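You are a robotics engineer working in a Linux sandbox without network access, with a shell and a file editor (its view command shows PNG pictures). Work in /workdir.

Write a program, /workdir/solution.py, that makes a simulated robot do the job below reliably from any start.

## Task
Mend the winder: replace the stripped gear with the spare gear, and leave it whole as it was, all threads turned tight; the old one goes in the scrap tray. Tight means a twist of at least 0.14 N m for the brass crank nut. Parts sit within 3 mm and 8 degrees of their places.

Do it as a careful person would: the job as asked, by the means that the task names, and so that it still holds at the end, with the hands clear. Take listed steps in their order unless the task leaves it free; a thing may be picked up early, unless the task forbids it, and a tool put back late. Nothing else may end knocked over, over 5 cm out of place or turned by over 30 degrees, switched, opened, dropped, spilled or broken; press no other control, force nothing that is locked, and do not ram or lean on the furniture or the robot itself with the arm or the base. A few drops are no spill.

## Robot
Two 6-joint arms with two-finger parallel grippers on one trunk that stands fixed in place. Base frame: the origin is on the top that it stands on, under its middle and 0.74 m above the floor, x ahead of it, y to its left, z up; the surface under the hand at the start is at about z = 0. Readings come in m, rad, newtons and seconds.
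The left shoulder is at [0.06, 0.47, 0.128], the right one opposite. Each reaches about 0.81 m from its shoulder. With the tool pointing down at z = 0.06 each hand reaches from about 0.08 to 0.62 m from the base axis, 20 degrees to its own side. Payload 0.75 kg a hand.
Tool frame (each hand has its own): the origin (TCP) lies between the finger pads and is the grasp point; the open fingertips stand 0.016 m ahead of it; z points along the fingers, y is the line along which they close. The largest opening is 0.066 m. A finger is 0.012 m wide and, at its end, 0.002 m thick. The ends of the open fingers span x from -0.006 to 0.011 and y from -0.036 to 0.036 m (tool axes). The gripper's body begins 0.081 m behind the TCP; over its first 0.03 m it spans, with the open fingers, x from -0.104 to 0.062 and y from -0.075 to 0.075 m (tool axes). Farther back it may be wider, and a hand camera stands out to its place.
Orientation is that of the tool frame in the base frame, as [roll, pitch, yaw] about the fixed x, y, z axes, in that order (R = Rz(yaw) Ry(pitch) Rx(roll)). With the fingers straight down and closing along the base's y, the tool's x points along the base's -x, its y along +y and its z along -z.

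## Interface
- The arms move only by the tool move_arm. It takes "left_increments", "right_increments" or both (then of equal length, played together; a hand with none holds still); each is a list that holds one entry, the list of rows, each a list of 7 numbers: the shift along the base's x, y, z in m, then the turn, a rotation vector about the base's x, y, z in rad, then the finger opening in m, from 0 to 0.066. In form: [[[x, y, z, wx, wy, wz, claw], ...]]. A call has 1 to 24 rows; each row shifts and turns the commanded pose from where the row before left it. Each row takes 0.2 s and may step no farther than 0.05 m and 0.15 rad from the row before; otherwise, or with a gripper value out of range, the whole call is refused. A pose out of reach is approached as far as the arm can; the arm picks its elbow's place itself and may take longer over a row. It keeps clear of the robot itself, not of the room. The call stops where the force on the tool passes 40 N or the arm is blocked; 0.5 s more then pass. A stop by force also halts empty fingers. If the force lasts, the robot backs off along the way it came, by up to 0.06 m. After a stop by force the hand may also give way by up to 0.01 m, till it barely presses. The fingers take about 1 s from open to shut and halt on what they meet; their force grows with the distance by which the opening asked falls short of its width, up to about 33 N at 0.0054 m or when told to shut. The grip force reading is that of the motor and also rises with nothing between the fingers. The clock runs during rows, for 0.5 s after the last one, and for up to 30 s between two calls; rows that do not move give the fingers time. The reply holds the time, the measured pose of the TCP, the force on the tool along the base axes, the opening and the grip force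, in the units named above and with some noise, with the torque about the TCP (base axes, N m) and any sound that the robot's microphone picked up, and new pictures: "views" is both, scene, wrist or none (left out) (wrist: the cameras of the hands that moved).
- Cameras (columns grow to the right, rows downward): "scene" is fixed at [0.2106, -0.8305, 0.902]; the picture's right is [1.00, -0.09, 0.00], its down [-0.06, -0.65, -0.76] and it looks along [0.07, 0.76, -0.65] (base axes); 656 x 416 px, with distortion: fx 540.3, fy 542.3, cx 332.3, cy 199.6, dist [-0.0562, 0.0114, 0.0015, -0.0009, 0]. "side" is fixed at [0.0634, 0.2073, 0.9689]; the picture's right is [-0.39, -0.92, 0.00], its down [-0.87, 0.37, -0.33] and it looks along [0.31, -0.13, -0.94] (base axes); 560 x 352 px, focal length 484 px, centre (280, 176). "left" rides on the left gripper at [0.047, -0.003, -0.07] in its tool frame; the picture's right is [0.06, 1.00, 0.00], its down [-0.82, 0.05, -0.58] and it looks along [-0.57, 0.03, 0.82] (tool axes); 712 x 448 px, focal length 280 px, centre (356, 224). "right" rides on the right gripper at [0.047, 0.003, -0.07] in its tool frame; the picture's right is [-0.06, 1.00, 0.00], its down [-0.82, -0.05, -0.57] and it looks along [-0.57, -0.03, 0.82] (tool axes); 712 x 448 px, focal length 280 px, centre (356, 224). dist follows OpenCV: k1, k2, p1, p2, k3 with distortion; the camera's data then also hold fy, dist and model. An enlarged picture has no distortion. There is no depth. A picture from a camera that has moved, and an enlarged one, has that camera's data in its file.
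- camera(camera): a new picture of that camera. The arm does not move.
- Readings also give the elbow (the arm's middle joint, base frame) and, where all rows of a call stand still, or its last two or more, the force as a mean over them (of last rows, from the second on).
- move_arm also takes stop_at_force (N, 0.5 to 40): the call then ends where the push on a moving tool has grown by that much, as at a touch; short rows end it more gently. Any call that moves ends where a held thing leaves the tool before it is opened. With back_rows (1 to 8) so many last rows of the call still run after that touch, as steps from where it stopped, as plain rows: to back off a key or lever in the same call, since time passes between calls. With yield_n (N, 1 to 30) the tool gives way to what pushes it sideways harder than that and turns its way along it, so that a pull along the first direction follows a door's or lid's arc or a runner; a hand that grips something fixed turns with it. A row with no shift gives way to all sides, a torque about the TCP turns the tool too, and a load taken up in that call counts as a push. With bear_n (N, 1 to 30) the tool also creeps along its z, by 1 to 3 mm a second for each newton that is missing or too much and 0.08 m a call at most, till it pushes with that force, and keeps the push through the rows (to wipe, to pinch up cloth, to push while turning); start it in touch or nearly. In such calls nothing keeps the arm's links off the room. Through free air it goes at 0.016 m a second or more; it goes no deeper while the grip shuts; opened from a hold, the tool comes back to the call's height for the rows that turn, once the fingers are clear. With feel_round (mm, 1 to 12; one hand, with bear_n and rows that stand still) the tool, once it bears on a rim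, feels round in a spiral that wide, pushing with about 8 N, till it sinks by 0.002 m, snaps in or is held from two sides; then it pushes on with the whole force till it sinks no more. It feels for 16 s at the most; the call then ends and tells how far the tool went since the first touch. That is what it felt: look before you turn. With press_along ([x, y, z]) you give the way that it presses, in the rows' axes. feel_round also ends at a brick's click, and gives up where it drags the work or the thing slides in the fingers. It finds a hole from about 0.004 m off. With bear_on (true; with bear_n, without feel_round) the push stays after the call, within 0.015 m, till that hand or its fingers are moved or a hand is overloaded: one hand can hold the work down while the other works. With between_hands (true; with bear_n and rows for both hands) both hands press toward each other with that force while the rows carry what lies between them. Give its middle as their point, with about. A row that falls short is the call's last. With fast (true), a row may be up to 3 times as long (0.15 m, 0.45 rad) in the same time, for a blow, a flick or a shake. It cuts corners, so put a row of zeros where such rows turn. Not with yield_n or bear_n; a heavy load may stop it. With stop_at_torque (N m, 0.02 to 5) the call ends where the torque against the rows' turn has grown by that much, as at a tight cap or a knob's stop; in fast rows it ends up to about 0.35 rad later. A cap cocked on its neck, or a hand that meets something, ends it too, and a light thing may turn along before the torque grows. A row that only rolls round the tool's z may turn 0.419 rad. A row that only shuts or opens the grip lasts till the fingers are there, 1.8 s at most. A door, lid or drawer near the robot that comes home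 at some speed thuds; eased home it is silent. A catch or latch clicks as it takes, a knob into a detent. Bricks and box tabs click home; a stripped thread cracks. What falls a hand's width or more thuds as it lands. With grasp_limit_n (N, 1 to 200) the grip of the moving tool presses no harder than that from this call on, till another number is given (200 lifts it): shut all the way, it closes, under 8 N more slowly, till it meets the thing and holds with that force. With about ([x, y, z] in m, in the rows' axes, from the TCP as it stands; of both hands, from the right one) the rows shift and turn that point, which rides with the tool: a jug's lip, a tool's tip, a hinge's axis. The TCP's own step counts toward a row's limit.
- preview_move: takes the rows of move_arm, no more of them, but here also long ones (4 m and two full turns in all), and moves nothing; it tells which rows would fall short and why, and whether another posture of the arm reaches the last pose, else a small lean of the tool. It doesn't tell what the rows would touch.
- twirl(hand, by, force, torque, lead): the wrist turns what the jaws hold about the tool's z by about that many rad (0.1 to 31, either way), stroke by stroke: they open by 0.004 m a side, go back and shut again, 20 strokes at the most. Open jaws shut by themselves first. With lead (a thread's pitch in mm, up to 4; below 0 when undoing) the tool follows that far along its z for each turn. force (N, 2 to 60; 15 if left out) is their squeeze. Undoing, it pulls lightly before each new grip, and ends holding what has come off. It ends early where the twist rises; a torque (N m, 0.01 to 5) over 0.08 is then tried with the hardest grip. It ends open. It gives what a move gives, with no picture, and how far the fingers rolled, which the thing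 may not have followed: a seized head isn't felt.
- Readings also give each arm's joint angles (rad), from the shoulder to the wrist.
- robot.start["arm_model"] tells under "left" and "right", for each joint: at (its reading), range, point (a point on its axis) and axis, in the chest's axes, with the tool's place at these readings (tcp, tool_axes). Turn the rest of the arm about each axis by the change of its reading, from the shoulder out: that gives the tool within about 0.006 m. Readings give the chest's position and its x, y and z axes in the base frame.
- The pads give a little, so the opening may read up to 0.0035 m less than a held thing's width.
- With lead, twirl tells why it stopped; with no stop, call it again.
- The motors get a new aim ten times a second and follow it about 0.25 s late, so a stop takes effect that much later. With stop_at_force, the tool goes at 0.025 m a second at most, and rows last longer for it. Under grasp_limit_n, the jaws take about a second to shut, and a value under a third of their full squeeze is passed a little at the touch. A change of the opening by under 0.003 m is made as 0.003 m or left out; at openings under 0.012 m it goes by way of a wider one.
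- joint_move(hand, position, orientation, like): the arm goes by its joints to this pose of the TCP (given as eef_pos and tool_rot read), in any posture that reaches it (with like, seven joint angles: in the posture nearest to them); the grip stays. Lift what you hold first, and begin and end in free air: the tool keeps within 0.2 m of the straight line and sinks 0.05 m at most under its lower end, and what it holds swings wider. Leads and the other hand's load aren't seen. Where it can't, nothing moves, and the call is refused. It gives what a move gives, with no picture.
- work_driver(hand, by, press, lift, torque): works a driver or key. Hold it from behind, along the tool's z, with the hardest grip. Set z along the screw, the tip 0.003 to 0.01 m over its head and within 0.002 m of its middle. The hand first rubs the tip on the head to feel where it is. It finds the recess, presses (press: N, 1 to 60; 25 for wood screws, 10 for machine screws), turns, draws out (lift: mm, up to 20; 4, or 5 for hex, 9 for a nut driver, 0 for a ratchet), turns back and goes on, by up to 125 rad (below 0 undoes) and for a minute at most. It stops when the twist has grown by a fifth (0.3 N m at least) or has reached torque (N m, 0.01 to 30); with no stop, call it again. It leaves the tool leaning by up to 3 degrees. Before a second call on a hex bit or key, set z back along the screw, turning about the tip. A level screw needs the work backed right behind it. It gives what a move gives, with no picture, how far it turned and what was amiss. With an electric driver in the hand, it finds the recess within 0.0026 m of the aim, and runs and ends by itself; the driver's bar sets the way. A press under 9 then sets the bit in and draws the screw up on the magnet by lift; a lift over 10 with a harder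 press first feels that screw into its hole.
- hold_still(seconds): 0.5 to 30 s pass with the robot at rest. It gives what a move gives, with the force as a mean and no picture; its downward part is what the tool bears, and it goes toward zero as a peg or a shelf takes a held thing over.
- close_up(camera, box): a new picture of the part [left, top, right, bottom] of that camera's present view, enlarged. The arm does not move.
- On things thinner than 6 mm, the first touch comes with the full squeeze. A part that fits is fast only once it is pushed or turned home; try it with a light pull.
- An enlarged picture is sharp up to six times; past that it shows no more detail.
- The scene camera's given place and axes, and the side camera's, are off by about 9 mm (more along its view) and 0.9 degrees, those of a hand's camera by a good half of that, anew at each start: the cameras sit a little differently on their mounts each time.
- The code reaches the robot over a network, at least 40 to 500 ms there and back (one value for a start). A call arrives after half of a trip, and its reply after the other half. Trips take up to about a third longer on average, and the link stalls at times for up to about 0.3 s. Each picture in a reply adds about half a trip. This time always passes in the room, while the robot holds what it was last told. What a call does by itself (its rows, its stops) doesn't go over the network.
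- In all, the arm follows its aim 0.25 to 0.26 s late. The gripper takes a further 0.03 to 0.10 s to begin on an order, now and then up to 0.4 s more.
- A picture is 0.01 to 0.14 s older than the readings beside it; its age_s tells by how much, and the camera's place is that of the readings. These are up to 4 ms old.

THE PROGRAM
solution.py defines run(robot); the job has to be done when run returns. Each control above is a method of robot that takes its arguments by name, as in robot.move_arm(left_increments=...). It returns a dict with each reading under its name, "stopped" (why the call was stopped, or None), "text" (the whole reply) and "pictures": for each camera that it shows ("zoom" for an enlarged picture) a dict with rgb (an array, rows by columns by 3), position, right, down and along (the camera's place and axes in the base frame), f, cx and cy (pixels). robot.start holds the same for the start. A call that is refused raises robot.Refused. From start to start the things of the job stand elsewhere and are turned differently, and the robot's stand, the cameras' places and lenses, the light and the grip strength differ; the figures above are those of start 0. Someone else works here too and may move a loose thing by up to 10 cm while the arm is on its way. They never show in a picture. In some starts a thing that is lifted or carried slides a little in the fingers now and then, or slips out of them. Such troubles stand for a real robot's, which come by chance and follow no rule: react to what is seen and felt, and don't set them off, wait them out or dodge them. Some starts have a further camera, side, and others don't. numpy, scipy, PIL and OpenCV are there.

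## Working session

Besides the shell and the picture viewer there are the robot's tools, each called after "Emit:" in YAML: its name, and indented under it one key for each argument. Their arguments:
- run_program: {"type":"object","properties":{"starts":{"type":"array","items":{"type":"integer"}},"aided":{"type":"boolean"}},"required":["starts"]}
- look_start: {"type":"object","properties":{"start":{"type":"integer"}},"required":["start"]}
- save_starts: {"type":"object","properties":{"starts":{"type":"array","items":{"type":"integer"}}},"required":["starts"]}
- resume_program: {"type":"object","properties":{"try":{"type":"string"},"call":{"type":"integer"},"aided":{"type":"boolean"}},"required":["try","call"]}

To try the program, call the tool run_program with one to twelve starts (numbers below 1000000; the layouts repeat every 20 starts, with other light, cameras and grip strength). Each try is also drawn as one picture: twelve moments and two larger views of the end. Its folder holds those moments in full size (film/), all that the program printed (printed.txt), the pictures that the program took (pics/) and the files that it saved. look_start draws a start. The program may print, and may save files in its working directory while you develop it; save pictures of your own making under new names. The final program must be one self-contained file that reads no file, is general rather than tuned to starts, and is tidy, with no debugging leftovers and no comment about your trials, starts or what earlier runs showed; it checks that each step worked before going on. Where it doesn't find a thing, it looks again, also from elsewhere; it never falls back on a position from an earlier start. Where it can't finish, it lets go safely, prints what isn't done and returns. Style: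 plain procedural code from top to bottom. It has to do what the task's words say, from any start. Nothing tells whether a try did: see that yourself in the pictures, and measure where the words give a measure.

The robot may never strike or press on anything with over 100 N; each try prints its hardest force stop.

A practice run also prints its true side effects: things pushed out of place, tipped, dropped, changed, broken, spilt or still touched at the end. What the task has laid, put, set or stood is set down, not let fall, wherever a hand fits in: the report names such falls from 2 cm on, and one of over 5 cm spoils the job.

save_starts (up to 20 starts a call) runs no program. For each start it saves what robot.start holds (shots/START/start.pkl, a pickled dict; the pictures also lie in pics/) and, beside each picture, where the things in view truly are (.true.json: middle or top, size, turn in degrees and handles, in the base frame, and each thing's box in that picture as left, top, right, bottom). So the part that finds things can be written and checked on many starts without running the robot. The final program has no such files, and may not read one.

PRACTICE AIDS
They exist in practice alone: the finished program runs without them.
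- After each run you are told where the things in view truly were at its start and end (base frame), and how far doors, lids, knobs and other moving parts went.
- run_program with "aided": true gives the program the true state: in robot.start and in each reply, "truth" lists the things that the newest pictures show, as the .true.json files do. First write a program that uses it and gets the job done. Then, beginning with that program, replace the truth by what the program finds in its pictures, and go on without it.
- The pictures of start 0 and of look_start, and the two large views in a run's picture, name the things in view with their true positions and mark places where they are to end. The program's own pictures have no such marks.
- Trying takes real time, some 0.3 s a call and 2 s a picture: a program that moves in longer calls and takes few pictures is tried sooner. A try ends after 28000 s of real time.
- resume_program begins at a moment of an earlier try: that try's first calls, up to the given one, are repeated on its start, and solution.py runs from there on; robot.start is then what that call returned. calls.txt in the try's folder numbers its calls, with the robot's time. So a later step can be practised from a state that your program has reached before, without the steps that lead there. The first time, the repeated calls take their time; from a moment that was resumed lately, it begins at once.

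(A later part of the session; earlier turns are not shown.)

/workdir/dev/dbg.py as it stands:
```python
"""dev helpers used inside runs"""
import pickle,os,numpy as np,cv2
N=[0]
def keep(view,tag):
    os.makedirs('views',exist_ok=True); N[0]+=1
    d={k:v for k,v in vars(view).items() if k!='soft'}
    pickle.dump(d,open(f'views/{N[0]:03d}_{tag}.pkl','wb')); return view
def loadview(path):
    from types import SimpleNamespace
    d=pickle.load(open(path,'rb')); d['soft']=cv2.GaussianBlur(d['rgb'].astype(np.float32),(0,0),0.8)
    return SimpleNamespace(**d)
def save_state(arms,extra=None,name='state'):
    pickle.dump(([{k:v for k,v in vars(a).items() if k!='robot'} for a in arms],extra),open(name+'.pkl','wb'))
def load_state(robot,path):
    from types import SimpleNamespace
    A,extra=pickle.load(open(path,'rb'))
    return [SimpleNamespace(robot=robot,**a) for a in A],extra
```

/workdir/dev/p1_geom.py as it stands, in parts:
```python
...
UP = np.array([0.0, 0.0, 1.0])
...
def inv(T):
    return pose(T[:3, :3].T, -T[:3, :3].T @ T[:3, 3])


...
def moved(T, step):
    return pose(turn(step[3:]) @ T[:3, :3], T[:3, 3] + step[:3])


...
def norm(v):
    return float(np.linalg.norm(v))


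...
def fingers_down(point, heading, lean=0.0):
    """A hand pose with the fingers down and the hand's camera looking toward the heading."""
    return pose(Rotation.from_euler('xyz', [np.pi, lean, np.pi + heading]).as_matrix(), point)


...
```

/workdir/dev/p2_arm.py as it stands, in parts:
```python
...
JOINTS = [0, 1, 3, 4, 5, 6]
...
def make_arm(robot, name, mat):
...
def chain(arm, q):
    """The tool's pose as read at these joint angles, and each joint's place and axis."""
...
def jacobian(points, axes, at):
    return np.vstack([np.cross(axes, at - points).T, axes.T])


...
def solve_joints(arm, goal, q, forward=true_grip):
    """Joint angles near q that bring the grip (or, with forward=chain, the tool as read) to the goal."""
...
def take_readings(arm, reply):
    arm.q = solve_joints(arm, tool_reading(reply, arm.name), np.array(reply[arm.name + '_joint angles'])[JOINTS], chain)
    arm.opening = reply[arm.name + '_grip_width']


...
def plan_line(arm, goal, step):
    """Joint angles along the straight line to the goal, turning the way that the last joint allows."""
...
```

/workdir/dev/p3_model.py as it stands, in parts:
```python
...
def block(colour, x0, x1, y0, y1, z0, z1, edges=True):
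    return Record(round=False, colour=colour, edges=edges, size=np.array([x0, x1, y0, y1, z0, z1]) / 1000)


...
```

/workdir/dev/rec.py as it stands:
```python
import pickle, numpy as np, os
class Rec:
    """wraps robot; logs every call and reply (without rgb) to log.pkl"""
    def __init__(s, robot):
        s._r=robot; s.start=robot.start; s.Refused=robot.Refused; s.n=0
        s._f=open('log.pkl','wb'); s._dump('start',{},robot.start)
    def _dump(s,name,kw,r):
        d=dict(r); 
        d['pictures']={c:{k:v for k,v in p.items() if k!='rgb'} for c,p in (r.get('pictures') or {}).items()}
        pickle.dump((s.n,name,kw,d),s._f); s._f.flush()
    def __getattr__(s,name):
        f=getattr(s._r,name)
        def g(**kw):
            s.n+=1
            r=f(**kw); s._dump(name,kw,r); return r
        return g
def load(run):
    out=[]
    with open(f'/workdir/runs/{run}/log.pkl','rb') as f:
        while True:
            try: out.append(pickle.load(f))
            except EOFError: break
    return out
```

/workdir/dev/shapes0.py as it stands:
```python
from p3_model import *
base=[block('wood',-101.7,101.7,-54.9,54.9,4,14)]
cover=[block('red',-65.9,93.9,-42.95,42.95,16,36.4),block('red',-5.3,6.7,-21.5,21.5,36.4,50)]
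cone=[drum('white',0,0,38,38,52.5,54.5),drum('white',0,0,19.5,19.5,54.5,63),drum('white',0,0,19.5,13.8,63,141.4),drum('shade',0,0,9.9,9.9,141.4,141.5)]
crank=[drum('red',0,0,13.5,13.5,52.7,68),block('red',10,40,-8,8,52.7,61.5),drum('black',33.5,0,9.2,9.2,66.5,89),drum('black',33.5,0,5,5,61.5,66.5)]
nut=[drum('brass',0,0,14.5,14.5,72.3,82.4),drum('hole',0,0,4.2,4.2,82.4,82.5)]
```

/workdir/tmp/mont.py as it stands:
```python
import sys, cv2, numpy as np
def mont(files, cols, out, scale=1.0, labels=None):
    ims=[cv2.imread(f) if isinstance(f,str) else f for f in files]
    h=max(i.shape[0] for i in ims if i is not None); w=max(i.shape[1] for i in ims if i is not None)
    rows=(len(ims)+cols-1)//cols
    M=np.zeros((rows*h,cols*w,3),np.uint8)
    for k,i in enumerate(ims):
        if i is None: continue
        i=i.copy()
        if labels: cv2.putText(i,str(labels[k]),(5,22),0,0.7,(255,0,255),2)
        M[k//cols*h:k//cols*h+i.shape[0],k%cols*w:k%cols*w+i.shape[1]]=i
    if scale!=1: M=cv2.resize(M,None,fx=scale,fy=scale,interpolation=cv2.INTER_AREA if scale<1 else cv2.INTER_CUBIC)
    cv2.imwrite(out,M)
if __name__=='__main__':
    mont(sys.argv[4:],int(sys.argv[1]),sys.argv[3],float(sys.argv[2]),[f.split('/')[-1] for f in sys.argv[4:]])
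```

```bash
cd /workdir/dev && cat > an8.py <<'E'
from p2_arm import *
from util import *
from rec import load
from dbg import load_state
import types
L=load(sys.argv[1]); h='left'
arms,W=load_state(None,'/workdir/runs/009_start14/s1.pkl'); a=arms[0]
cmd=a.command; qc=solve_joints(a,cmd,a.q,chain); qp=a.q.copy()
lo,hi=int(sys.argv[2]),int(sys.argv[3])
f=lambda v:' '.join(f'{x*1000:5.0f}' for x in v)
for n,name,kw,r in L[1:]:
    if name=='move_arm' and h+'_increments' in kw:
        for row in kw[h+'_increments'][0]: cmd=moved(cmd,np.array(row[:6]))
        take_readings(a,r); q2=solve_joints(a,cmd,a.q,chain); qr=np.array(r[h+'_joint angles'])[JOINTS]
        if lo<=n<=hi: print(f'{n:3d}',f"{len(kw[h+'_increments'][0]):2d}",'dqc',f(q2-qc),'|dq',f(a.q-qp),'|lag',f(a.q-q2),'|q6 %.2f'%a.q[5],r['left_wrist_force'],r['left_moment'],r['left_grip_width'])
        qc=q2; qp=a.q.copy()
E
python3 an8.py 010_start14 0 45
```

```text
  1  2 dqc     0     0    -0     0     0     0 |dq    -0     2     1     3    -2     2 |lag    -9    -7     8    16    -1    -9 |q6 -0.40 [2.6, -5.8, 6.1] [0.39, 0.06, -0.02] 0.0367
  2  2 dqc   -15   -40    15    -0    -7   -18 |dq   -11    -1     6    -0    -2   -21 |lag    -5    32    -1    15     4   -12 |q6 -0.42 [7.8, -17.4, -0.6] [0.27, 0.01, -0.01] 0.0367
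  3  4 dqc    13    -7     2    -0    -0    17 |dq    10    -7     7     1    -5    15 |lag    -8    32     4    16    -1   -13 |q6 -0.41 [8.9, -16.9, 0.6] [0.36, 0.22, 0.0] 0.0367
  4  2 dqc     0    -2   -20    -0     8    -8 |dq     4    -0    -9    -3     5     1 |lag    -3    34    16    13    -4    -4 |q6 -0.41 [-0.8, 1.4, -9.9] [-0.38, -0.13, 0.07] 0.0367
  5  7 dqc     0    -0     0    -0    -1  -800 |dq    -1    -5   -10     3    18  -806 |lag    -5    29     5    16    15   -10 |q6 -1.21 [-2.9, 3.7, -7.9] [-0.35, -0.1, 0.05] 0.0367
  6  2 dqc    -0    -0    -0     0     0    -0 |dq    -0    -1     2     2    -1    -1 |lag    -5    28     6    18    14   -11 |q6 -1.21 [1.8, -3.3, -0.3] [0.22, 0.11, 0.0] 0.0286
  7 13 dqc    -1     0    -0     1     1  1599 |dq    -1    -6     8   -19   -24  1586 |lag    -6    21    15    -2   -10   -24 |q6 0.37 [8.8, -16.8, 1.3] [0.4, 0.14, -0.28] 0.0288
  8  2 dqc    -0     0    -0     0     0    -0 |dq     3     0    -1     1     1    19 |lag    -3    21    14    -1    -9    -5 |q6 0.39 [5.1, -10.5, -2.8] [-0.14, -0.08, -0.02] 0.0365
  9  7 dqc     0     0    -0    -1     0  -799 |dq    -3    -2     1    16     6  -802 |lag    -6    20    15    16    -3    -7 |q6 -0.41 [1.1, -3.5, -5.5] [-0.34, -0.19, 0.04] 0.0365
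 10  1 dqc     0    -0    -0    -0     0     0 |dq     1    -0    -1    -1     0    -6 |lag    -5    20    14    15    -2   -13 |q6 -0.42 [0.2, -4.9, -4.5] [-0.26, -0.22, 0.01] 0.0365
 12  7 dqc     0    -0     0    -0    -1  -800 |dq    -2    -2    -5    -1    14  -798 |lag    -8    18     9    15    12   -11 |q6 -1.21 [-1.2, 1.9, -4.3] [-0.03, 0.06, 0.1] 0.0365
 13  2 dqc     0     0    -0    -0     0     0 |dq     1    -0    -2     2     1    -3 |lag    -7    18     7    16    12   -14 |q6 -1.22 [0.1, -2.3, -1.8] [0.35, 0.06, -0.01] 0.0078
 14 13 dqc    -1     0    -0     1     1  1599 |dq     2    -2     2    -9   -17  1597 |lag    -4    16     9     6    -6   -16 |q6 0.38 [3.2, -5.6, -1.3] [0.04, 0.02, -0.04] 0.0
 15  2 dqc    -0     0     0     0     0    -0 |dq     0    -0     1    -1    -4     7 |lag    -4    15    10     6    -9    -9 |q6 0.39 [3.5, -6.0, -1.8] [-0.3, -0.1, -0.02] 0.037
 16  7 dqc     0     0    -0    -1     0  -799 |dq    -1    -0    -1     9     5  -802 |lag    -5    15    10    15    -4   -11 |q6 -0.41 [1.4, -4.4, -1.7] [-0.2, -0.2, 0.01] 0.037
 17  1 dqc    -0    -0     0     0    -0    -0 |dq    -0    -0     0     0    -0    -0 |lag    -5    15    10    15    -4   -11 |q6 -0.41 [1.0, -4.2, -1.8] [-0.24, -0.18, 0.01] 0.037
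 19  7 dqc     0    -0     0    -0    -1  -800 |dq    -1    -1     1    -0    12  -797 |lag    -7    14    10    16     9    -9 |q6 -1.21 [-4.2, 9.4, -6.0] [-0.4, -0.1, 0.04] 0.037
 20  2 dqc    -0     0    -0    -0     0    -0 |dq    -1     0    -4     2     3    -4 |lag    -7    14     6    18    12   -13 |q6 -1.22 [-3.6, 5.8, -2.8] [0.0, -0.06, 0.01] 0.0
 21 13 dqc    -1     0    -0     1     1  1599 |dq     5     1     4   -13   -17  1606 |lag    -2    15    11     3    -6    -6 |q6 0.39 [3.7, -6.4, -0.4] [-0.05, 0.03, 0.01] 0.0
 22  2 dqc     0    -0     0     0    -0     0 |dq    -0    -1     2     5    -2    -1 |lag    -2    14    12     9    -8    -7 |q6 0.39 [1.2, -4.2, -1.4] [-0.07, -0.07, 0.0] 0.037
 23  7 dqc     0     0    -0    -1     0  -799 |dq    -1    -0    -1     3     7  -803 |lag    -3    14    12    12    -0   -11 |q6 -0.41 [2.8, -8.2, -0.2] [0.34, 0.14, 0.03] 0.037
 24  1 dqc    -0    -0     0     0    -0    -0 |dq    -0    -0     0     0    -0    -0 |lag    -3    13    12    12    -0   -11 |q6 -0.41 [2.2, -7.2, 0.8] [0.29, 0.11, -0.01] 0.037
 26  7 dqc     0    -0     0    -0    -1  -800 |dq    -2    -3    -4     3     9  -799 |lag    -6    11     8    16     9   -11 |q6 -1.21 [-2.5, 5.4, -2.7] [-0.12, 0.03, 0.01] 0.037
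 27  2 dqc    -0     0    -0     0     0    -0 |dq    -0     1    -4    -2     6     1 |lag    -6    12     4    14    15   -10 |q6 -1.21 [-3.5, 8.0, -2.4] [0.01, 0.11, 0.0] 0.0002
 28 13 dqc    -1     0    -0     1     1  1599 |dq     2    -0    10    -7   -24  1598 |lag    -4    11    14     6   -10   -11 |q6 0.39 [5.6, -11.7, 1.8] [0.26, 0.16, 0.0] 0.0002
 29  2 dqc    -0     0    -0     0     0    -0 |dq     1    -0     1    -2     0     9 |lag    -2    11    15     3    -9    -2 |q6 0.39 [3.3, -6.9, -0.5] [-0.14, 0.02, -0.01] 0.0374
 30  7 dqc     0     0    -0    -1     0  -799 |dq    -3    -0     0    11     6  -804 |lag    -6    11    15    15    -3    -7 |q6 -0.41 [-1.2, 2.5, -2.2] [0.14, 0.11, 0.03] 0.0374
 31  1 dqc    -0     0    -0    -0     0    -0 |dq     0     0    -1    -0     2    -5 |lag    -6    11    14    15    -1   -11 |q6 -0.41 [-4.3, 9.0, -4.6] [-0.38, -0.15, 0.09] 0.0374
 33  7 dqc     0    -0     0    -0    -1  -800 |dq    -1    -1    -8    -1    13  -797 |lag    -6    11     5    15    12    -9 |q6 -1.21 [-3.7, 10.2, -3.6] [-0.17, 0.02, 0.03] 0.0374
 34  2 dqc    -0     0    -0    -0     0     0 |dq     1     0    -2    -2     2     2 |lag    -5    11     3    13    14    -7 |q6 -1.21 [-5.1, 8.8, -4.8] [-0.33, -0.24, -0.01] 0.0
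 35 13 dqc    -1     0    -0     1     1  1599 |dq     3     0     8    -5   -23  1601 |lag    -2    11    12     6    -9    -5 |q6 0.39 [6.0, -12.7, 2.9] [0.29, 0.23, -0.01] 0.0
 36  2 dqc    -0    -0     0    -0    -0    -0 |dq     1     0     0    -2     0    -1 |lag    -2    11    12     5    -9    -6 |q6 0.39 [4.7, -7.0, -0.4] [-0.14, -0.01, -0.03] 0.037
 37  7 dqc     0     0    -0    -1     0  -799 |dq    -2    -1     0     7     9  -800 |lag    -4    10    13    13     1    -7 |q6 -0.41 [-3.3, 5.2, -3.1] [-0.32, -0.12, 0.03] 0.037
 38  1 dqc     0     0     0     0    -0     0 |dq    -0    -1     1     1    -2    -1 |lag    -4     9    14    14    -2    -7 |q6 -0.41 [-2.2, 3.1, -3.7] [-0.26, -0.14, 0.03] 0.037
 40  7 dqc     0    -0     0    -0    -1  -800 |dq    -3     1    -9     1    14  -798 |lag    -7    11     4    16    13    -6 |q6 -1.21 [-5.5, 12.3, -5.3] [-0.39, -0.14, 0.01] 0.037
 41  2 dqc    -0    -0    -0    -0    -0    -0 |dq     1    -0    -1    -1     2    -5 |lag    -7    10     3    15    15   -11 |q6 -1.21 [-5.2, 11.8, -4.3] [-0.29, -0.19, 0.01] 0.0004
 42 13 dqc    -1     0    -0     1     1  1599 |dq     2    -0     9    -9   -26  1602 |lag    -4     9    12     5   -12    -8 |q6 0.39 [6.4, -11.8, 2.1] [0.32, 0.24, 0.0] 0.0004
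 43  2 dqc    -0    -0    -0    -0     0    -0 |dq     1     0     0    -2     0     1 |lag    -3     9    13     3   -11    -7 |q6 0.39 [4.8, -8.1, 1.0] [0.17, 0.11, -0.02] 0.0374
 44  7 dqc     0     0    -0    -1     0  -799 |dq    -3     0    -0    12     6  -802 |lag    -6    10    13    16    -6    -9 |q6 -0.41 [-2.4, 2.5, -4.6] [-0.34, -0.21, 0.03] 0.0374
 45  1 dqc    -0     0    -0    -0     0    -0 |dq    -0    -0    -1     0     1    -0 |lag    -7     9    12    16    -5    -9 |q6 -0.41 [-1.5, 1.8, -3.9] [-0.31, -0.22, 0.04] 0.0374
```

```bash
cd /workdir && cat > solution.py <<'E'
import sys; sys.path.insert(0,'/workdir/dev')
from shapes0 import *
from rec import Rec
from dbg import *
import pickle
def run(robot):
    robot=Rec(robot)
    mat=Record(phase=np.zeros(2))
    arms=[make_arm(robot,n,mat) for n in ('left','right')]
    rng=np.random.default_rng(int(abs(robot.start['left_eef_pos'][0])*1e4))
    D=[]
    def go(paths):
        n=max(len(p) for p in paths); rows={}
        for a,p in zip(arms,paths):
            p=list(p)+[p[-1]]*(n-len(p)); R=[]
            for q in p:
                c=chain(a,q)[0]; R.append([*map(float,gap(c,a.command)),0.04]); a.command=c
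            rows[a.name+'_increments']=R
        for i in range(0,n,24):
            r=robot.move_arm(**{k:[v[i:i+24]] for k,v in rows.items()})
            if r['stopped']: print('stopped',r['stopped']); raise SystemExit
        for a in arms: take_readings(a,r)
        return r
    for a in arms: a.qc=a.q.copy()
    for k in range(45):
        paths=[];ways=[]
        for a,s in zip(arms,(1,-1)):
            while 1:
                rad=rng.uniform(0.25,0.5); b=-s*rng.uniform(0.0,1.2)
                p=np.array([0.06+rad*np.cos(b),s*0.47+rad*np.sin(b),rng.uniform(0.22,0.25)])
                if p[0]<0.40 and s*p[1]>0.16: break
            goal=fingers_down(p,b+rng.uniform(-2.7,2.7),rng.uniform(-0.15,0.15))
            path=plan_line(a,goal,0.03); way=rng.choice([-1,1],6); ways.append(way)
            q1=path[-1]; amp=np.array([.025,.04,.025,.025,.025,.025]); q0=q1-way*amp
            path=path+np.linspace(0,1,len(path))[:,None]*(q0-q1)+np.linspace(1,0,len(path))[:,None]*(a.qc-path[0])
            fine=[]
            for u,v in zip(path[:-1],path[1:]):
                g=gap(chain(a,v)[0],chain(a,u)[0]); m=int(max(norm(g[:3])/0.045,norm(g[3:])/0.14))+1
                fine+=[u+(v-u)*(i+1)/m for i in range(m)]
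            paths.append(fine+[q0]); a.leg=[q0+way*amp*2*(i+1)/6 for i in range(6)]; a.qc=a.leg[-1]
        go(paths); q0=[a.q.copy() for a in arms]
        r=go([a.leg for a in arms]); q1=[a.q.copy() for a in arms]
        r2=go([[a.qc]*2 for a in arms]); q2=[a.q.copy() for a in arms]
        for i,a in enumerate(arms): D.append((a.name,ways[i],a.qc.copy(),q0[i],q1[i],q2[i],chain(a,a.q),r2[a.name+'_wrist_force'],r2[a.name+'_moment']))
        pickle.dump(D,open('D.pkl','wb'))
    print('done',r['time_s'])
E
```

```text
(no output)
```

Emit:
run_program:
  starts: [14,7]

```text
start 14: the program ran to its end; ended at 344 s after 148 calls; force stops 0; side effects: none; picture: runs/011_start14/film.png
truly, at the start (base frame, m): wool winder base middle [0.24, 0.133, 0.05], turned -90.0 degrees; large black gear middle [0.24, 0.083, 0.042], turned -90.0 degrees; spare gear middle [0.208, -0.076, 0.013], turned -61.0 degrees; red gear cover middle [0.24, 0.119, 0.033], turned -90.0 degrees; white winding cone middle [0.24, 0.177, 0.097], turned -90.0 degrees; red crank middle [0.24, 0.067, 0.071], turned -90.0 degrees; brass crank nut middle [0.24, 0.083, 0.076], turned -90.0 degrees; winder scrap top [0.415, -0.106, 0.004], turned -105.0 degrees; yellow t-shirt middle [0.3, -0.43, 0.04], its own corners (two of the hem, then the upper outer ends) [[0.287, -0.46, 0.012], [0.296, -0.402, 0.007], [0.271, -0.344, 0.006], [0.354, -0.48, 0.006]], the middle of its top edge [0.304, -0.387, 0.051], 17% lying open; cream sewing basket middle [0.402, -0.422, 0.028], turned -90.0 degrees; pink t-shirt middle [0.503, -0.425, 0.037], its own corners (two of the hem, then the upper outer ends) [[0.459, -0.426, 0.006], [0.504, -0.439, 0.006], [0.553, -0.503, 0.006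], [0.495, -0.322, 0.009]], the middle of its top edge [0.553, -0.396, 0.007], 20% lying open; blue tray middle [0.314, 0.448, 0.007], turned -95.0 degrees; wool winder leaflet middle [0.607, 0.155, 0.133], turned -90.0 degrees
truly, at the end (base frame, m): wool winder base middle [0.24, 0.133, 0.05], turned -90.0 degrees; large black gear middle [0.24, 0.083, 0.042], turned -90.0 degrees; spare gear middle [0.208, -0.076, 0.013], turned -61.0 degrees; red gear cover middle [0.24, 0.119, 0.033], turned -90.0 degrees; white winding cone middle [0.24, 0.177, 0.097], turned -90.0 degrees; red crank middle [0.24, 0.067, 0.071], turned -90.0 degrees; brass crank nut middle [0.24, 0.083, 0.076], turned -90.0 degrees; winder scrap top [0.415, -0.106, 0.004], turned -105.0 degrees; yellow t-shirt middle [0.3, -0.43, 0.04], its own corners (two of the hem, then the upper outer ends) [[0.287, -0.46, 0.012], [0.296, -0.402, 0.007], [0.271, -0.344, 0.006], [0.354, -0.48, 0.006]], the middle of its top edge [0.304, -0.387, 0.051], 17% lying open; cream sewing basket middle [0.402, -0.422, 0.028], turned -90.0 degrees; pink t-shirt middle [0.503, -0.425, 0.037], its own corners (two of the hem, then the upper outer ends) [[0.459, -0.426, 0.006], [0.504, -0.439, 0.006], [0.553, -0.503, 0.006], [0.495, -0.322, 0.009]], the middle of its top edge [0.553, -0.396, 0.007], 20% lying open; blue tray middle [0.314, 0.448, 0.007], turned -95.0 degrees; yellow corner tile middle [0.01, 0.11, 0.012], turned -91.0 degrees; yellow spares tray middle [0.208, -0.076, 0.007], turned -61.0 degrees; wool winder leaflet middle [0.607, 0.155, 0.133], turned -90.0 degrees; scrap tray middle [0.415, -0.106, 0.013], turned -105.0 degrees
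done 342.8

start 7: the program ran to its end; ended at 374 s after 159 calls; force stops 0; side effects: none; picture: runs/011_start7/film.png
truly, at the start (base frame, m): wool winder base middle [0.214, -0.082, 0.05], turned -135.0 degrees; large black gear middle [0.178, -0.117, 0.042], turned -135.0 degrees; spare gear middle [0.237, -0.295, 0.013], turned -98.0 degrees; red gear cover middle [0.204, -0.092, 0.033], turned -135.0 degrees; white winding cone middle [0.245, -0.051, 0.097], turned -135.0 degrees; red crank middle [0.167, -0.128, 0.071], turned -135.0 degrees; brass crank nut middle [0.178, -0.117, 0.076], turned -135.0 degrees; winder scrap top [0.423, -0.324, 0.004], turned -85.0 degrees; yellow t-shirt middle [0.301, -0.629, 0.04], its own corners (two of the hem, then the upper outer ends) [[0.287, -0.66, 0.012], [0.297, -0.602, 0.007], [0.271, -0.544, 0.006], [0.354, -0.68, 0.006]], the middle of its top edge [0.304, -0.587, 0.051], 17% lying open; scrap tray middle [0.423, -0.324, 0.013], turned -85.0 degrees; cream sewing basket middle [0.402, -0.622, 0.028], turned -90.0 degrees; yellow spares tray middle [0.237, -0.295, 0.007], turned -98.0 degrees; pink t-shirt middle [0.503, -0.625, 0.037], its own corners (two of the hem, then the upper outer ends) [[0.459, -0.625, 0.006], [0.504, -0.638, 0.006], [0.554, -0.702, 0.006], [0.496, -0.522, 0.009]], the middle of its top edge [0.553, -0.596, 0.007], 20% lying open; blue tray middle [0.309, 0.256, 0.007], turned -105.0 degrees
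truly, at the end (base frame, m): wool winder base middle [0.214, -0.082, 0.05], turned -135.0 degrees; large black gear middle [0.178, -0.117, 0.042], turned -135.0 degrees; spare gear middle [0.237, -0.295, 0.013], turned -98.0 degrees; red gear cover middle [0.204, -0.092, 0.033], turned -135.0 degrees; white winding cone middle [0.245, -0.051, 0.097], turned -135.0 degrees; red crank middle [0.167, -0.128, 0.071], turned -135.0 degrees; brass crank nut middle [0.178, -0.117, 0.076], turned -135.0 degrees; winder scrap top [0.423, -0.324, 0.004], turned -85.0 degrees; scrap tray middle [0.423, -0.324, 0.013], turned -85.0 degrees; yellow spares tray middle [0.237, -0.295, 0.007], turned -98.0 degrees; blue tray middle [0.309, 0.256, 0.007], turned -105.0 degrees; yellow t-shirt middle [0.301, -0.629, 0.04], its own corners (two of the hem, then the upper outer ends) [[0.287, -0.66, 0.012], [0.297, -0.602, 0.007], [0.271, -0.544, 0.006], [0.354, -0.68, 0.006]], the middle of its top edge [0.304, -0.587, 0.051], 17% lying open; cream sewing basket middle [0.402, -0.622, 0.028], turned -90.0 degrees; pink t-shirt middle [0.503, -0.625, 0.037], its own corners (two of the hem, then the upper outer ends) [[0.459, -0.625, 0.006], [0.504, -0.638, 0.006], [0.554, -0.702, 0.006], [0.496, -0.522, 0.009]], the middle of its top edge [0.553, -0.596, 0.007], 20% lying open; wool winder leaflet middle [0.606, -0.031, 0.133], turned -90.0 degrees
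done 373.1
```

```bash
ls /workdir/runs
```

```text
002_start7
003_start7
004_start7
005_start0
006_start0
007_start2
008_start14
009_start14
010_start14
011_start14
011_start7
```

```bash
cd /workdir/dev && cat > an9.py <<'E'
from p2_arm import *
from util import *
np.set_printoptions(precision=1,suppress=True,linewidth=200)
for run in ('011_start14','011_start7'):
    D=pickle.load(open(f'/workdir/runs/{run}/D.pkl','rb'))
    for h in ('left','right'):
        E=[d for d in D if d[0]==h]
        print(run,h)
        for j in range(6):
            X=[];Y=[];Y1=[]
            for _,way,qc,q0,q1,q2,(T,P,A),f,m in E:
                lev=lambda p:np.cross(p-P[j],-UP)@A[j]
                o=P[4]
                x=[1,way[j],lev(o)*10]+[(lev(o+T[:3,k])-lev(o)) for k in range(3)]
                if (q2[j]-q0[j])*way[j]>0.004: X.append(x);Y.append((q2[j]-qc[j])*1e3);Y1.append((q2[j]-q1[j])*way[j]*1e3)
            X=np.array(X);Y=np.array(Y)
            c=np.linalg.solve(X.T@X+1e-3*np.eye(6),X.T@Y)
            print(j,len(Y),c,'rms %.2f'%np.std(Y-X@c),'late %.2f %.2f'%(np.mean(Y1),np.std(Y1)))
E
python3 an9.py
```

```text
011_start14 left
0 45 [-0.9 -2.8  0.   0.   0.   0. ] rms 6.62 late 0.93 1.07
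1 45 [ -1.8 -14.8   5.1   7.2   4.4  15.7] rms 3.59 late 0.97 0.99
2 45 [-89.4  -5.7  27.9  -8.1  -5.4  -0.3] rms 4.55 late 1.08 0.91
3 45 [-0.2 -1.6 -0.  11.5  7.1  1.8] rms 2.35 late 0.44 0.89
4 45 [13.3 -3.9  0.  11.3  8.4 15.5] rms 3.46 late 0.94 1.31
5 45 [ -2.2  -1.7  -0.5  51.9 -19.7  -0. ] rms 5.95 late 0.30 1.19
011_start14 right
0 45 [ 3.3 -2.1  0.   0.   0.   0. ] rms 6.24 late 1.04 1.11
1 45 [-13.7 -16.4   8.2   8.5   1.1  11.7] rms 3.02 late 1.42 1.40
2 45 [-52.   -5.7  16.7  -8.6  -1.6   0.5] rms 3.94 late 1.77 1.65
3 45 [-0.9 -2.5  0.  11.8  0.3 18. ] rms 1.67 late 0.80 1.26
4 45 [10.3 -3.8  0.  12.2  1.4  8.3] rms 3.01 late 1.00 1.43
5 45 [  2.9  -2.5   0.9  60.2 -20.5  -0. ] rms 5.68 late 0.61 1.33
011_start7 left
0 45 [ 0.7 -1.3  0.   0.   0.   0. ] rms 8.75 late 0.61 0.81
1 45 [ -6.6 -15.8   5.6  11.3   0.1  -1.4] rms 3.79 late 1.10 1.04
2 45 [-100.3   -5.4   30.2  -12.3    1.     2.3] rms 4.43 late 1.31 1.31
3 45 [-0.8 -2.4 -0.  15.3 -0.3 -1.9] rms 2.30 late 0.87 1.53
4 45 [19.5 -3.2  0.  18.1 -0.9  5.6] rms 3.00 late 0.78 1.38
5 45 [  3.   -1.3  -0.5  57.5 -19.1  -0. ] rms 7.47 late 1.02 2.05
011_start7 right
0 45 [-1.1 -2.3  0.   0.   0.   0. ] rms 6.25 late 0.72 1.15
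1 45 [ -6.2 -14.5   6.    7.6   0.2  -5.1] rms 2.84 late 1.18 1.34
2 45 [-18.5  -7.5   5.3  -7.6   0.4  -2.1] rms 4.00 late 1.44 1.22
3 45 [ 0.1 -2.2  0.  13.1 -0.3  7.9] rms 2.34 late 0.47 1.23
4 45 [10.3 -3.8  0.  12.4 -1.6  2.1] rms 4.07 late 0.69 1.15
5 45 [ 0.4 -3.2  0.1 60.9 10.5 -0. ] rms 5.21 late 0.49 1.39
```

```bash
cd /workdir/dev && cat > an10.py <<'E'
from p2_arm import *
from util import *
np.set_printoptions(precision=1,suppress=True,linewidth=200)
for run in ('011_start14','011_start7'):
    D=pickle.load(open(f'/workdir/runs/{run}/D.pkl','rb'))
    for h in ('left','right'):
        E=[d for d in D if d[0]==h]
        print(run,h)
        X=[];Y=[];Jn=[];Q=[]
        for _,way,qc,q0,q1,q2,(T,P,A),f,m in E:
            Ji=np.linalg.inv(jacobian(P,A,T[:3,3])); B=Ji@np.block([[np.eye(3),np.zeros((3,3))],[np.zeros((3,3)),T[:3,:3]]])
            for j in range(6):
                lev=lambda p:np.cross(p-P[j],-UP)@A[j]
                o=P[4]
                x=np.zeros((6,6)); x[j]=[1,way[j],lev(o)*10]+[(lev(o+T[:3,k])-lev(o)) for k in range(3)]
                if (q2[j]-q0[j])*way[j]>0.004: X.append(np.r_[B[j],x.ravel()]);Y.append((q2[j]-qc[j])*1e3);Jn.append(j);Q.append(np.r_[q2,way])
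        X=np.array(X);Y=np.array(Y);Jn=np.array(Jn)
        reg=np.r_[[1e-2]*6,np.tile([1e-1,1e-3,3e-2,1e-3,1e-3,1e-1],6)]
        c=np.linalg.solve(X.T@X+np.diag(reg),X.T@Y); r=Y-X@c
        print(' off',c[:6])
        for j in range(6): print(' ',j,c[6:].reshape(6,6)[j],'rms %.2f'%np.std(r[Jn==j]))
E
python3 an10.py
```

```text
011_start14 left
 off [  0.3   1.4   4.8   6.6 -12.   -1.5]
  0 [ 2.8 -2.1  0.   0.   0.   0. ] rms 2.21
  1 [ -1.1 -14.1   5.1  -0.3   0.    8.8] rms 3.24
  2 [-0.4 -5.6  3.2  0.3 -0.6  4. ] rms 3.71
  3 [-0.2 -1.6 -0.  -0.7  0.5  2.9] rms 2.25
  4 [-3.  -4.   0.  -1.4  1.5  7.4] rms 3.36
  5 [ 0.2 -2.9  0.   4.4 -5.7 -0. ] rms 2.64
011_start14 right
 off [ -1.9   0.4   4.8  -0.3 -12.4   0.1]
  0 [-0.3 -2.   0.   0.   0.   0. ] rms 2.19
  1 [ -7.  -16.1   7.3  -0.2   1.5   1.8] rms 2.69
  2 [ 0.4 -5.6  3.2  0.9 -2.2  6. ] rms 3.75
  3 [-0.9 -2.6  0.  -0.6  0.5 12.4] rms 1.68
  4 [-5.4 -4.2  0.  -1.4  1.9  4.8] rms 2.94
  5 [-0.  -3.3  0.  -4.1 -8.3  0. ] rms 2.67
011_start7 left
 off [ -0.8   1.6   7.2  -0.3 -16.7  -3.6]
  0 [ 2.4 -1.5  0.   0.   0.   0. ] rms 3.41
  1 [ -3.8 -15.1   5.9  -0.1   0.4  -1.8] rms 3.70
  2 [-0.8 -5.7  3.4 -0.6  0.5  3.2] rms 3.70
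  3 [-0.6 -2.4 -0.  -1.4 -0.1  0.6] rms 2.15
  4 [-4.1 -3.1  0.   0.2 -0.7  3.7] rms 2.40
  5 [  0.4  -1.9  -0.  -14.9  -2.3   0. ] rms 3.03
011_start7 right
 off [ -0.8  -0.6   3.4   0.6 -12.    0.4]
  0 [-0.6 -2.8  0.   0.   0.   0. ] rms 2.51
  1 [ -3.4 -14.1   5.9  -0.7  -0.3  -3.8] rms 2.94
  2 [ 0.4 -7.6  2.   1.3  1.1  0.7] rms 4.04
  3 [ 0.1 -2.3 -0.   1.2 -0.9  5.7] rms 2.32
  4 [-1.2 -4.   0.  -0.4 -2.1 -0.5] rms 3.97
  5 [ 0.1 -3.   0.  11.6 -0.6 -0. ] rms 2.79
```

```bash
cd /workdir && cat > solution.py <<'E'
import sys; sys.path.insert(0,'/workdir/dev')
from shapes0 import *
from rec import Rec
from dbg import *
import pickle
def run(robot):
    robot=Rec(robot)
    mat=Record(phase=np.zeros(2))
    arms=[make_arm(robot,n,mat) for n in ('left','right')]
    D=[]
    def go(tag,paths):
        rows={}
        for a,p in zip(arms,paths):
            R=[]
            for q in p:
                c=chain(a,q)[0]; R.append([*map(float,gap(c,a.command)),0.066]); a.command=c; a.qc=q
            rows[a.name+'_increments']=[R]
        r=robot.move_arm(**rows); note(tag,r)
    def note(tag,r):
        for a in arms: take_readings(a,r)
        D.append((tag,r['time_s'],[(a.qc.copy(),a.q.copy(),np.array(r[a.name+'_joint angles'])[JOINTS],r[a.name+'_wrist_force'],r[a.name+'_moment']) for a in arms]))
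        pickle.dump(D,open('D.pkl','wb'))
    for a in arms: a.qc=a.q.copy()
    note('start',robot.start)
    for k in range(8): note('hold',robot.hold_still(seconds=0.5))
    for k in range(8): go('still',[[a.qc] for a in arms])
    for j in (0,2,4):
        e=np.eye(6)[j]
        for s in [1]*12+[-1]*12: go(f'j{j}',[[a.qc+e*s*0.002] for a in arms])
    e=np.eye(6)[1]
    for s in [1]*16+[-1]*20: go('j1',[[a.qc+e*s*0.003] for a in arms])
    for k in range(8): note('hold',robot.hold_still(seconds=0.5))
    for k in range(8): go('still',[[a.qc] for a in arms])
    print(robot.start['left_tool_rot'],robot.start['right_tool_rot'],robot.start['left_eef_pos'],robot.start['right_eef_pos'])
E
```

```text
(no output)
```

Emit:
run_program:
  starts: [14]

```text
start 14: the program ran to its end; ended at 121 s after 140 calls; force stops 0; side effects: none; picture: runs/012_start14/film.png
truly, at the start (base frame, m): wool winder base middle [0.24, 0.133, 0.05], turned -90.0 degrees; large black gear middle [0.24, 0.083, 0.042], turned -90.0 degrees; spare gear middle [0.208, -0.076, 0.013], turned -61.0 degrees; red gear cover middle [0.24, 0.119, 0.033], turned -90.0 degrees; white winding cone middle [0.24, 0.177, 0.097], turned -90.0 degrees; red crank middle [0.24, 0.067, 0.071], turned -90.0 degrees; brass crank nut middle [0.24, 0.083, 0.076], turned -90.0 degrees; winder scrap top [0.415, -0.106, 0.004], turned -105.0 degrees; yellow t-shirt middle [0.3, -0.43, 0.04], its own corners (two of the hem, then the upper outer ends) [[0.287, -0.46, 0.012], [0.296, -0.402, 0.007], [0.271, -0.344, 0.006], [0.354, -0.48, 0.006]], the middle of its top edge [0.304, -0.387, 0.051], 17% lying open; cream sewing basket middle [0.402, -0.422, 0.028], turned -90.0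 degrees; pink t-shirt middle [0.503, -0.425, 0.037], its own corners (two of the hem, then the upper outer ends) [[0.459, -0.426, 0.006], [0.504, -0.439, 0.006], [0.553, -0.503, 0.006], [0.495, -0.322, 0.009]], the middle of its top edge [0.553, -0.396, 0.007], 20% lying open; blue tray middle [0.314, 0.448, 0.007], turned -95.0 degrees; wool winder leaflet middle [0.607, 0.155, 0.133], turned -90.0 degrees
truly, at the end (base frame, m): wool winder base middle [0.24, 0.133, 0.05], turned -90.0 degrees; large black gear middle [0.24, 0.083, 0.042], turned -90.0 degrees; spare gear middle [0.208, -0.076, 0.013], turned -61.0 degrees; red gear cover middle [0.24, 0.119, 0.033], turned -90.0 degrees; white winding cone middle [0.24, 0.177, 0.097], turned -90.0 degrees; red crank middle [0.24, 0.067, 0.071], turned -90.0 degrees; brass crank nut middle [0.24, 0.083, 0.076], turned -90.0 degrees; winder scrap top [0.415, -0.106, 0.004], turned -105.0 degrees; yellow t-shirt middle [0.3, -0.43, 0.04], its own corners (two of the hem, then the upper outer ends) [[0.287, -0.46, 0.012], [0.296, -0.402, 0.007], [0.271, -0.344, 0.006], [0.354, -0.48, 0.006]], the middle of its top edge [0.304, -0.387, 0.051], 17% lying open; cream sewing basket middle [0.402, -0.422, 0.028], turned -90.0 degrees; pink t-shirt middle [0.503, -0.425, 0.037], its own corners (two of the hem, then the upper outer ends) [[0.459, -0.426, 0.006], [0.504, -0.439, 0.006], [0.553, -0.503, 0.006], [0.495, -0.322, 0.009]], the middle of its top edge [0.553, -0.396, 0.007], 20% lying open; blue tray middle [0.314, 0.448, 0.007], turned -95.0 degrees; wool winder leaflet middle [0.607, 0.155, 0.133], turned -90.0 degrees
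[3.136, -0.005, -3.142] [-3.139, -0.003, 3.138] [0.2865, 0.3051, 0.3422] [0.3007, -0.4707, 0.3267]
```

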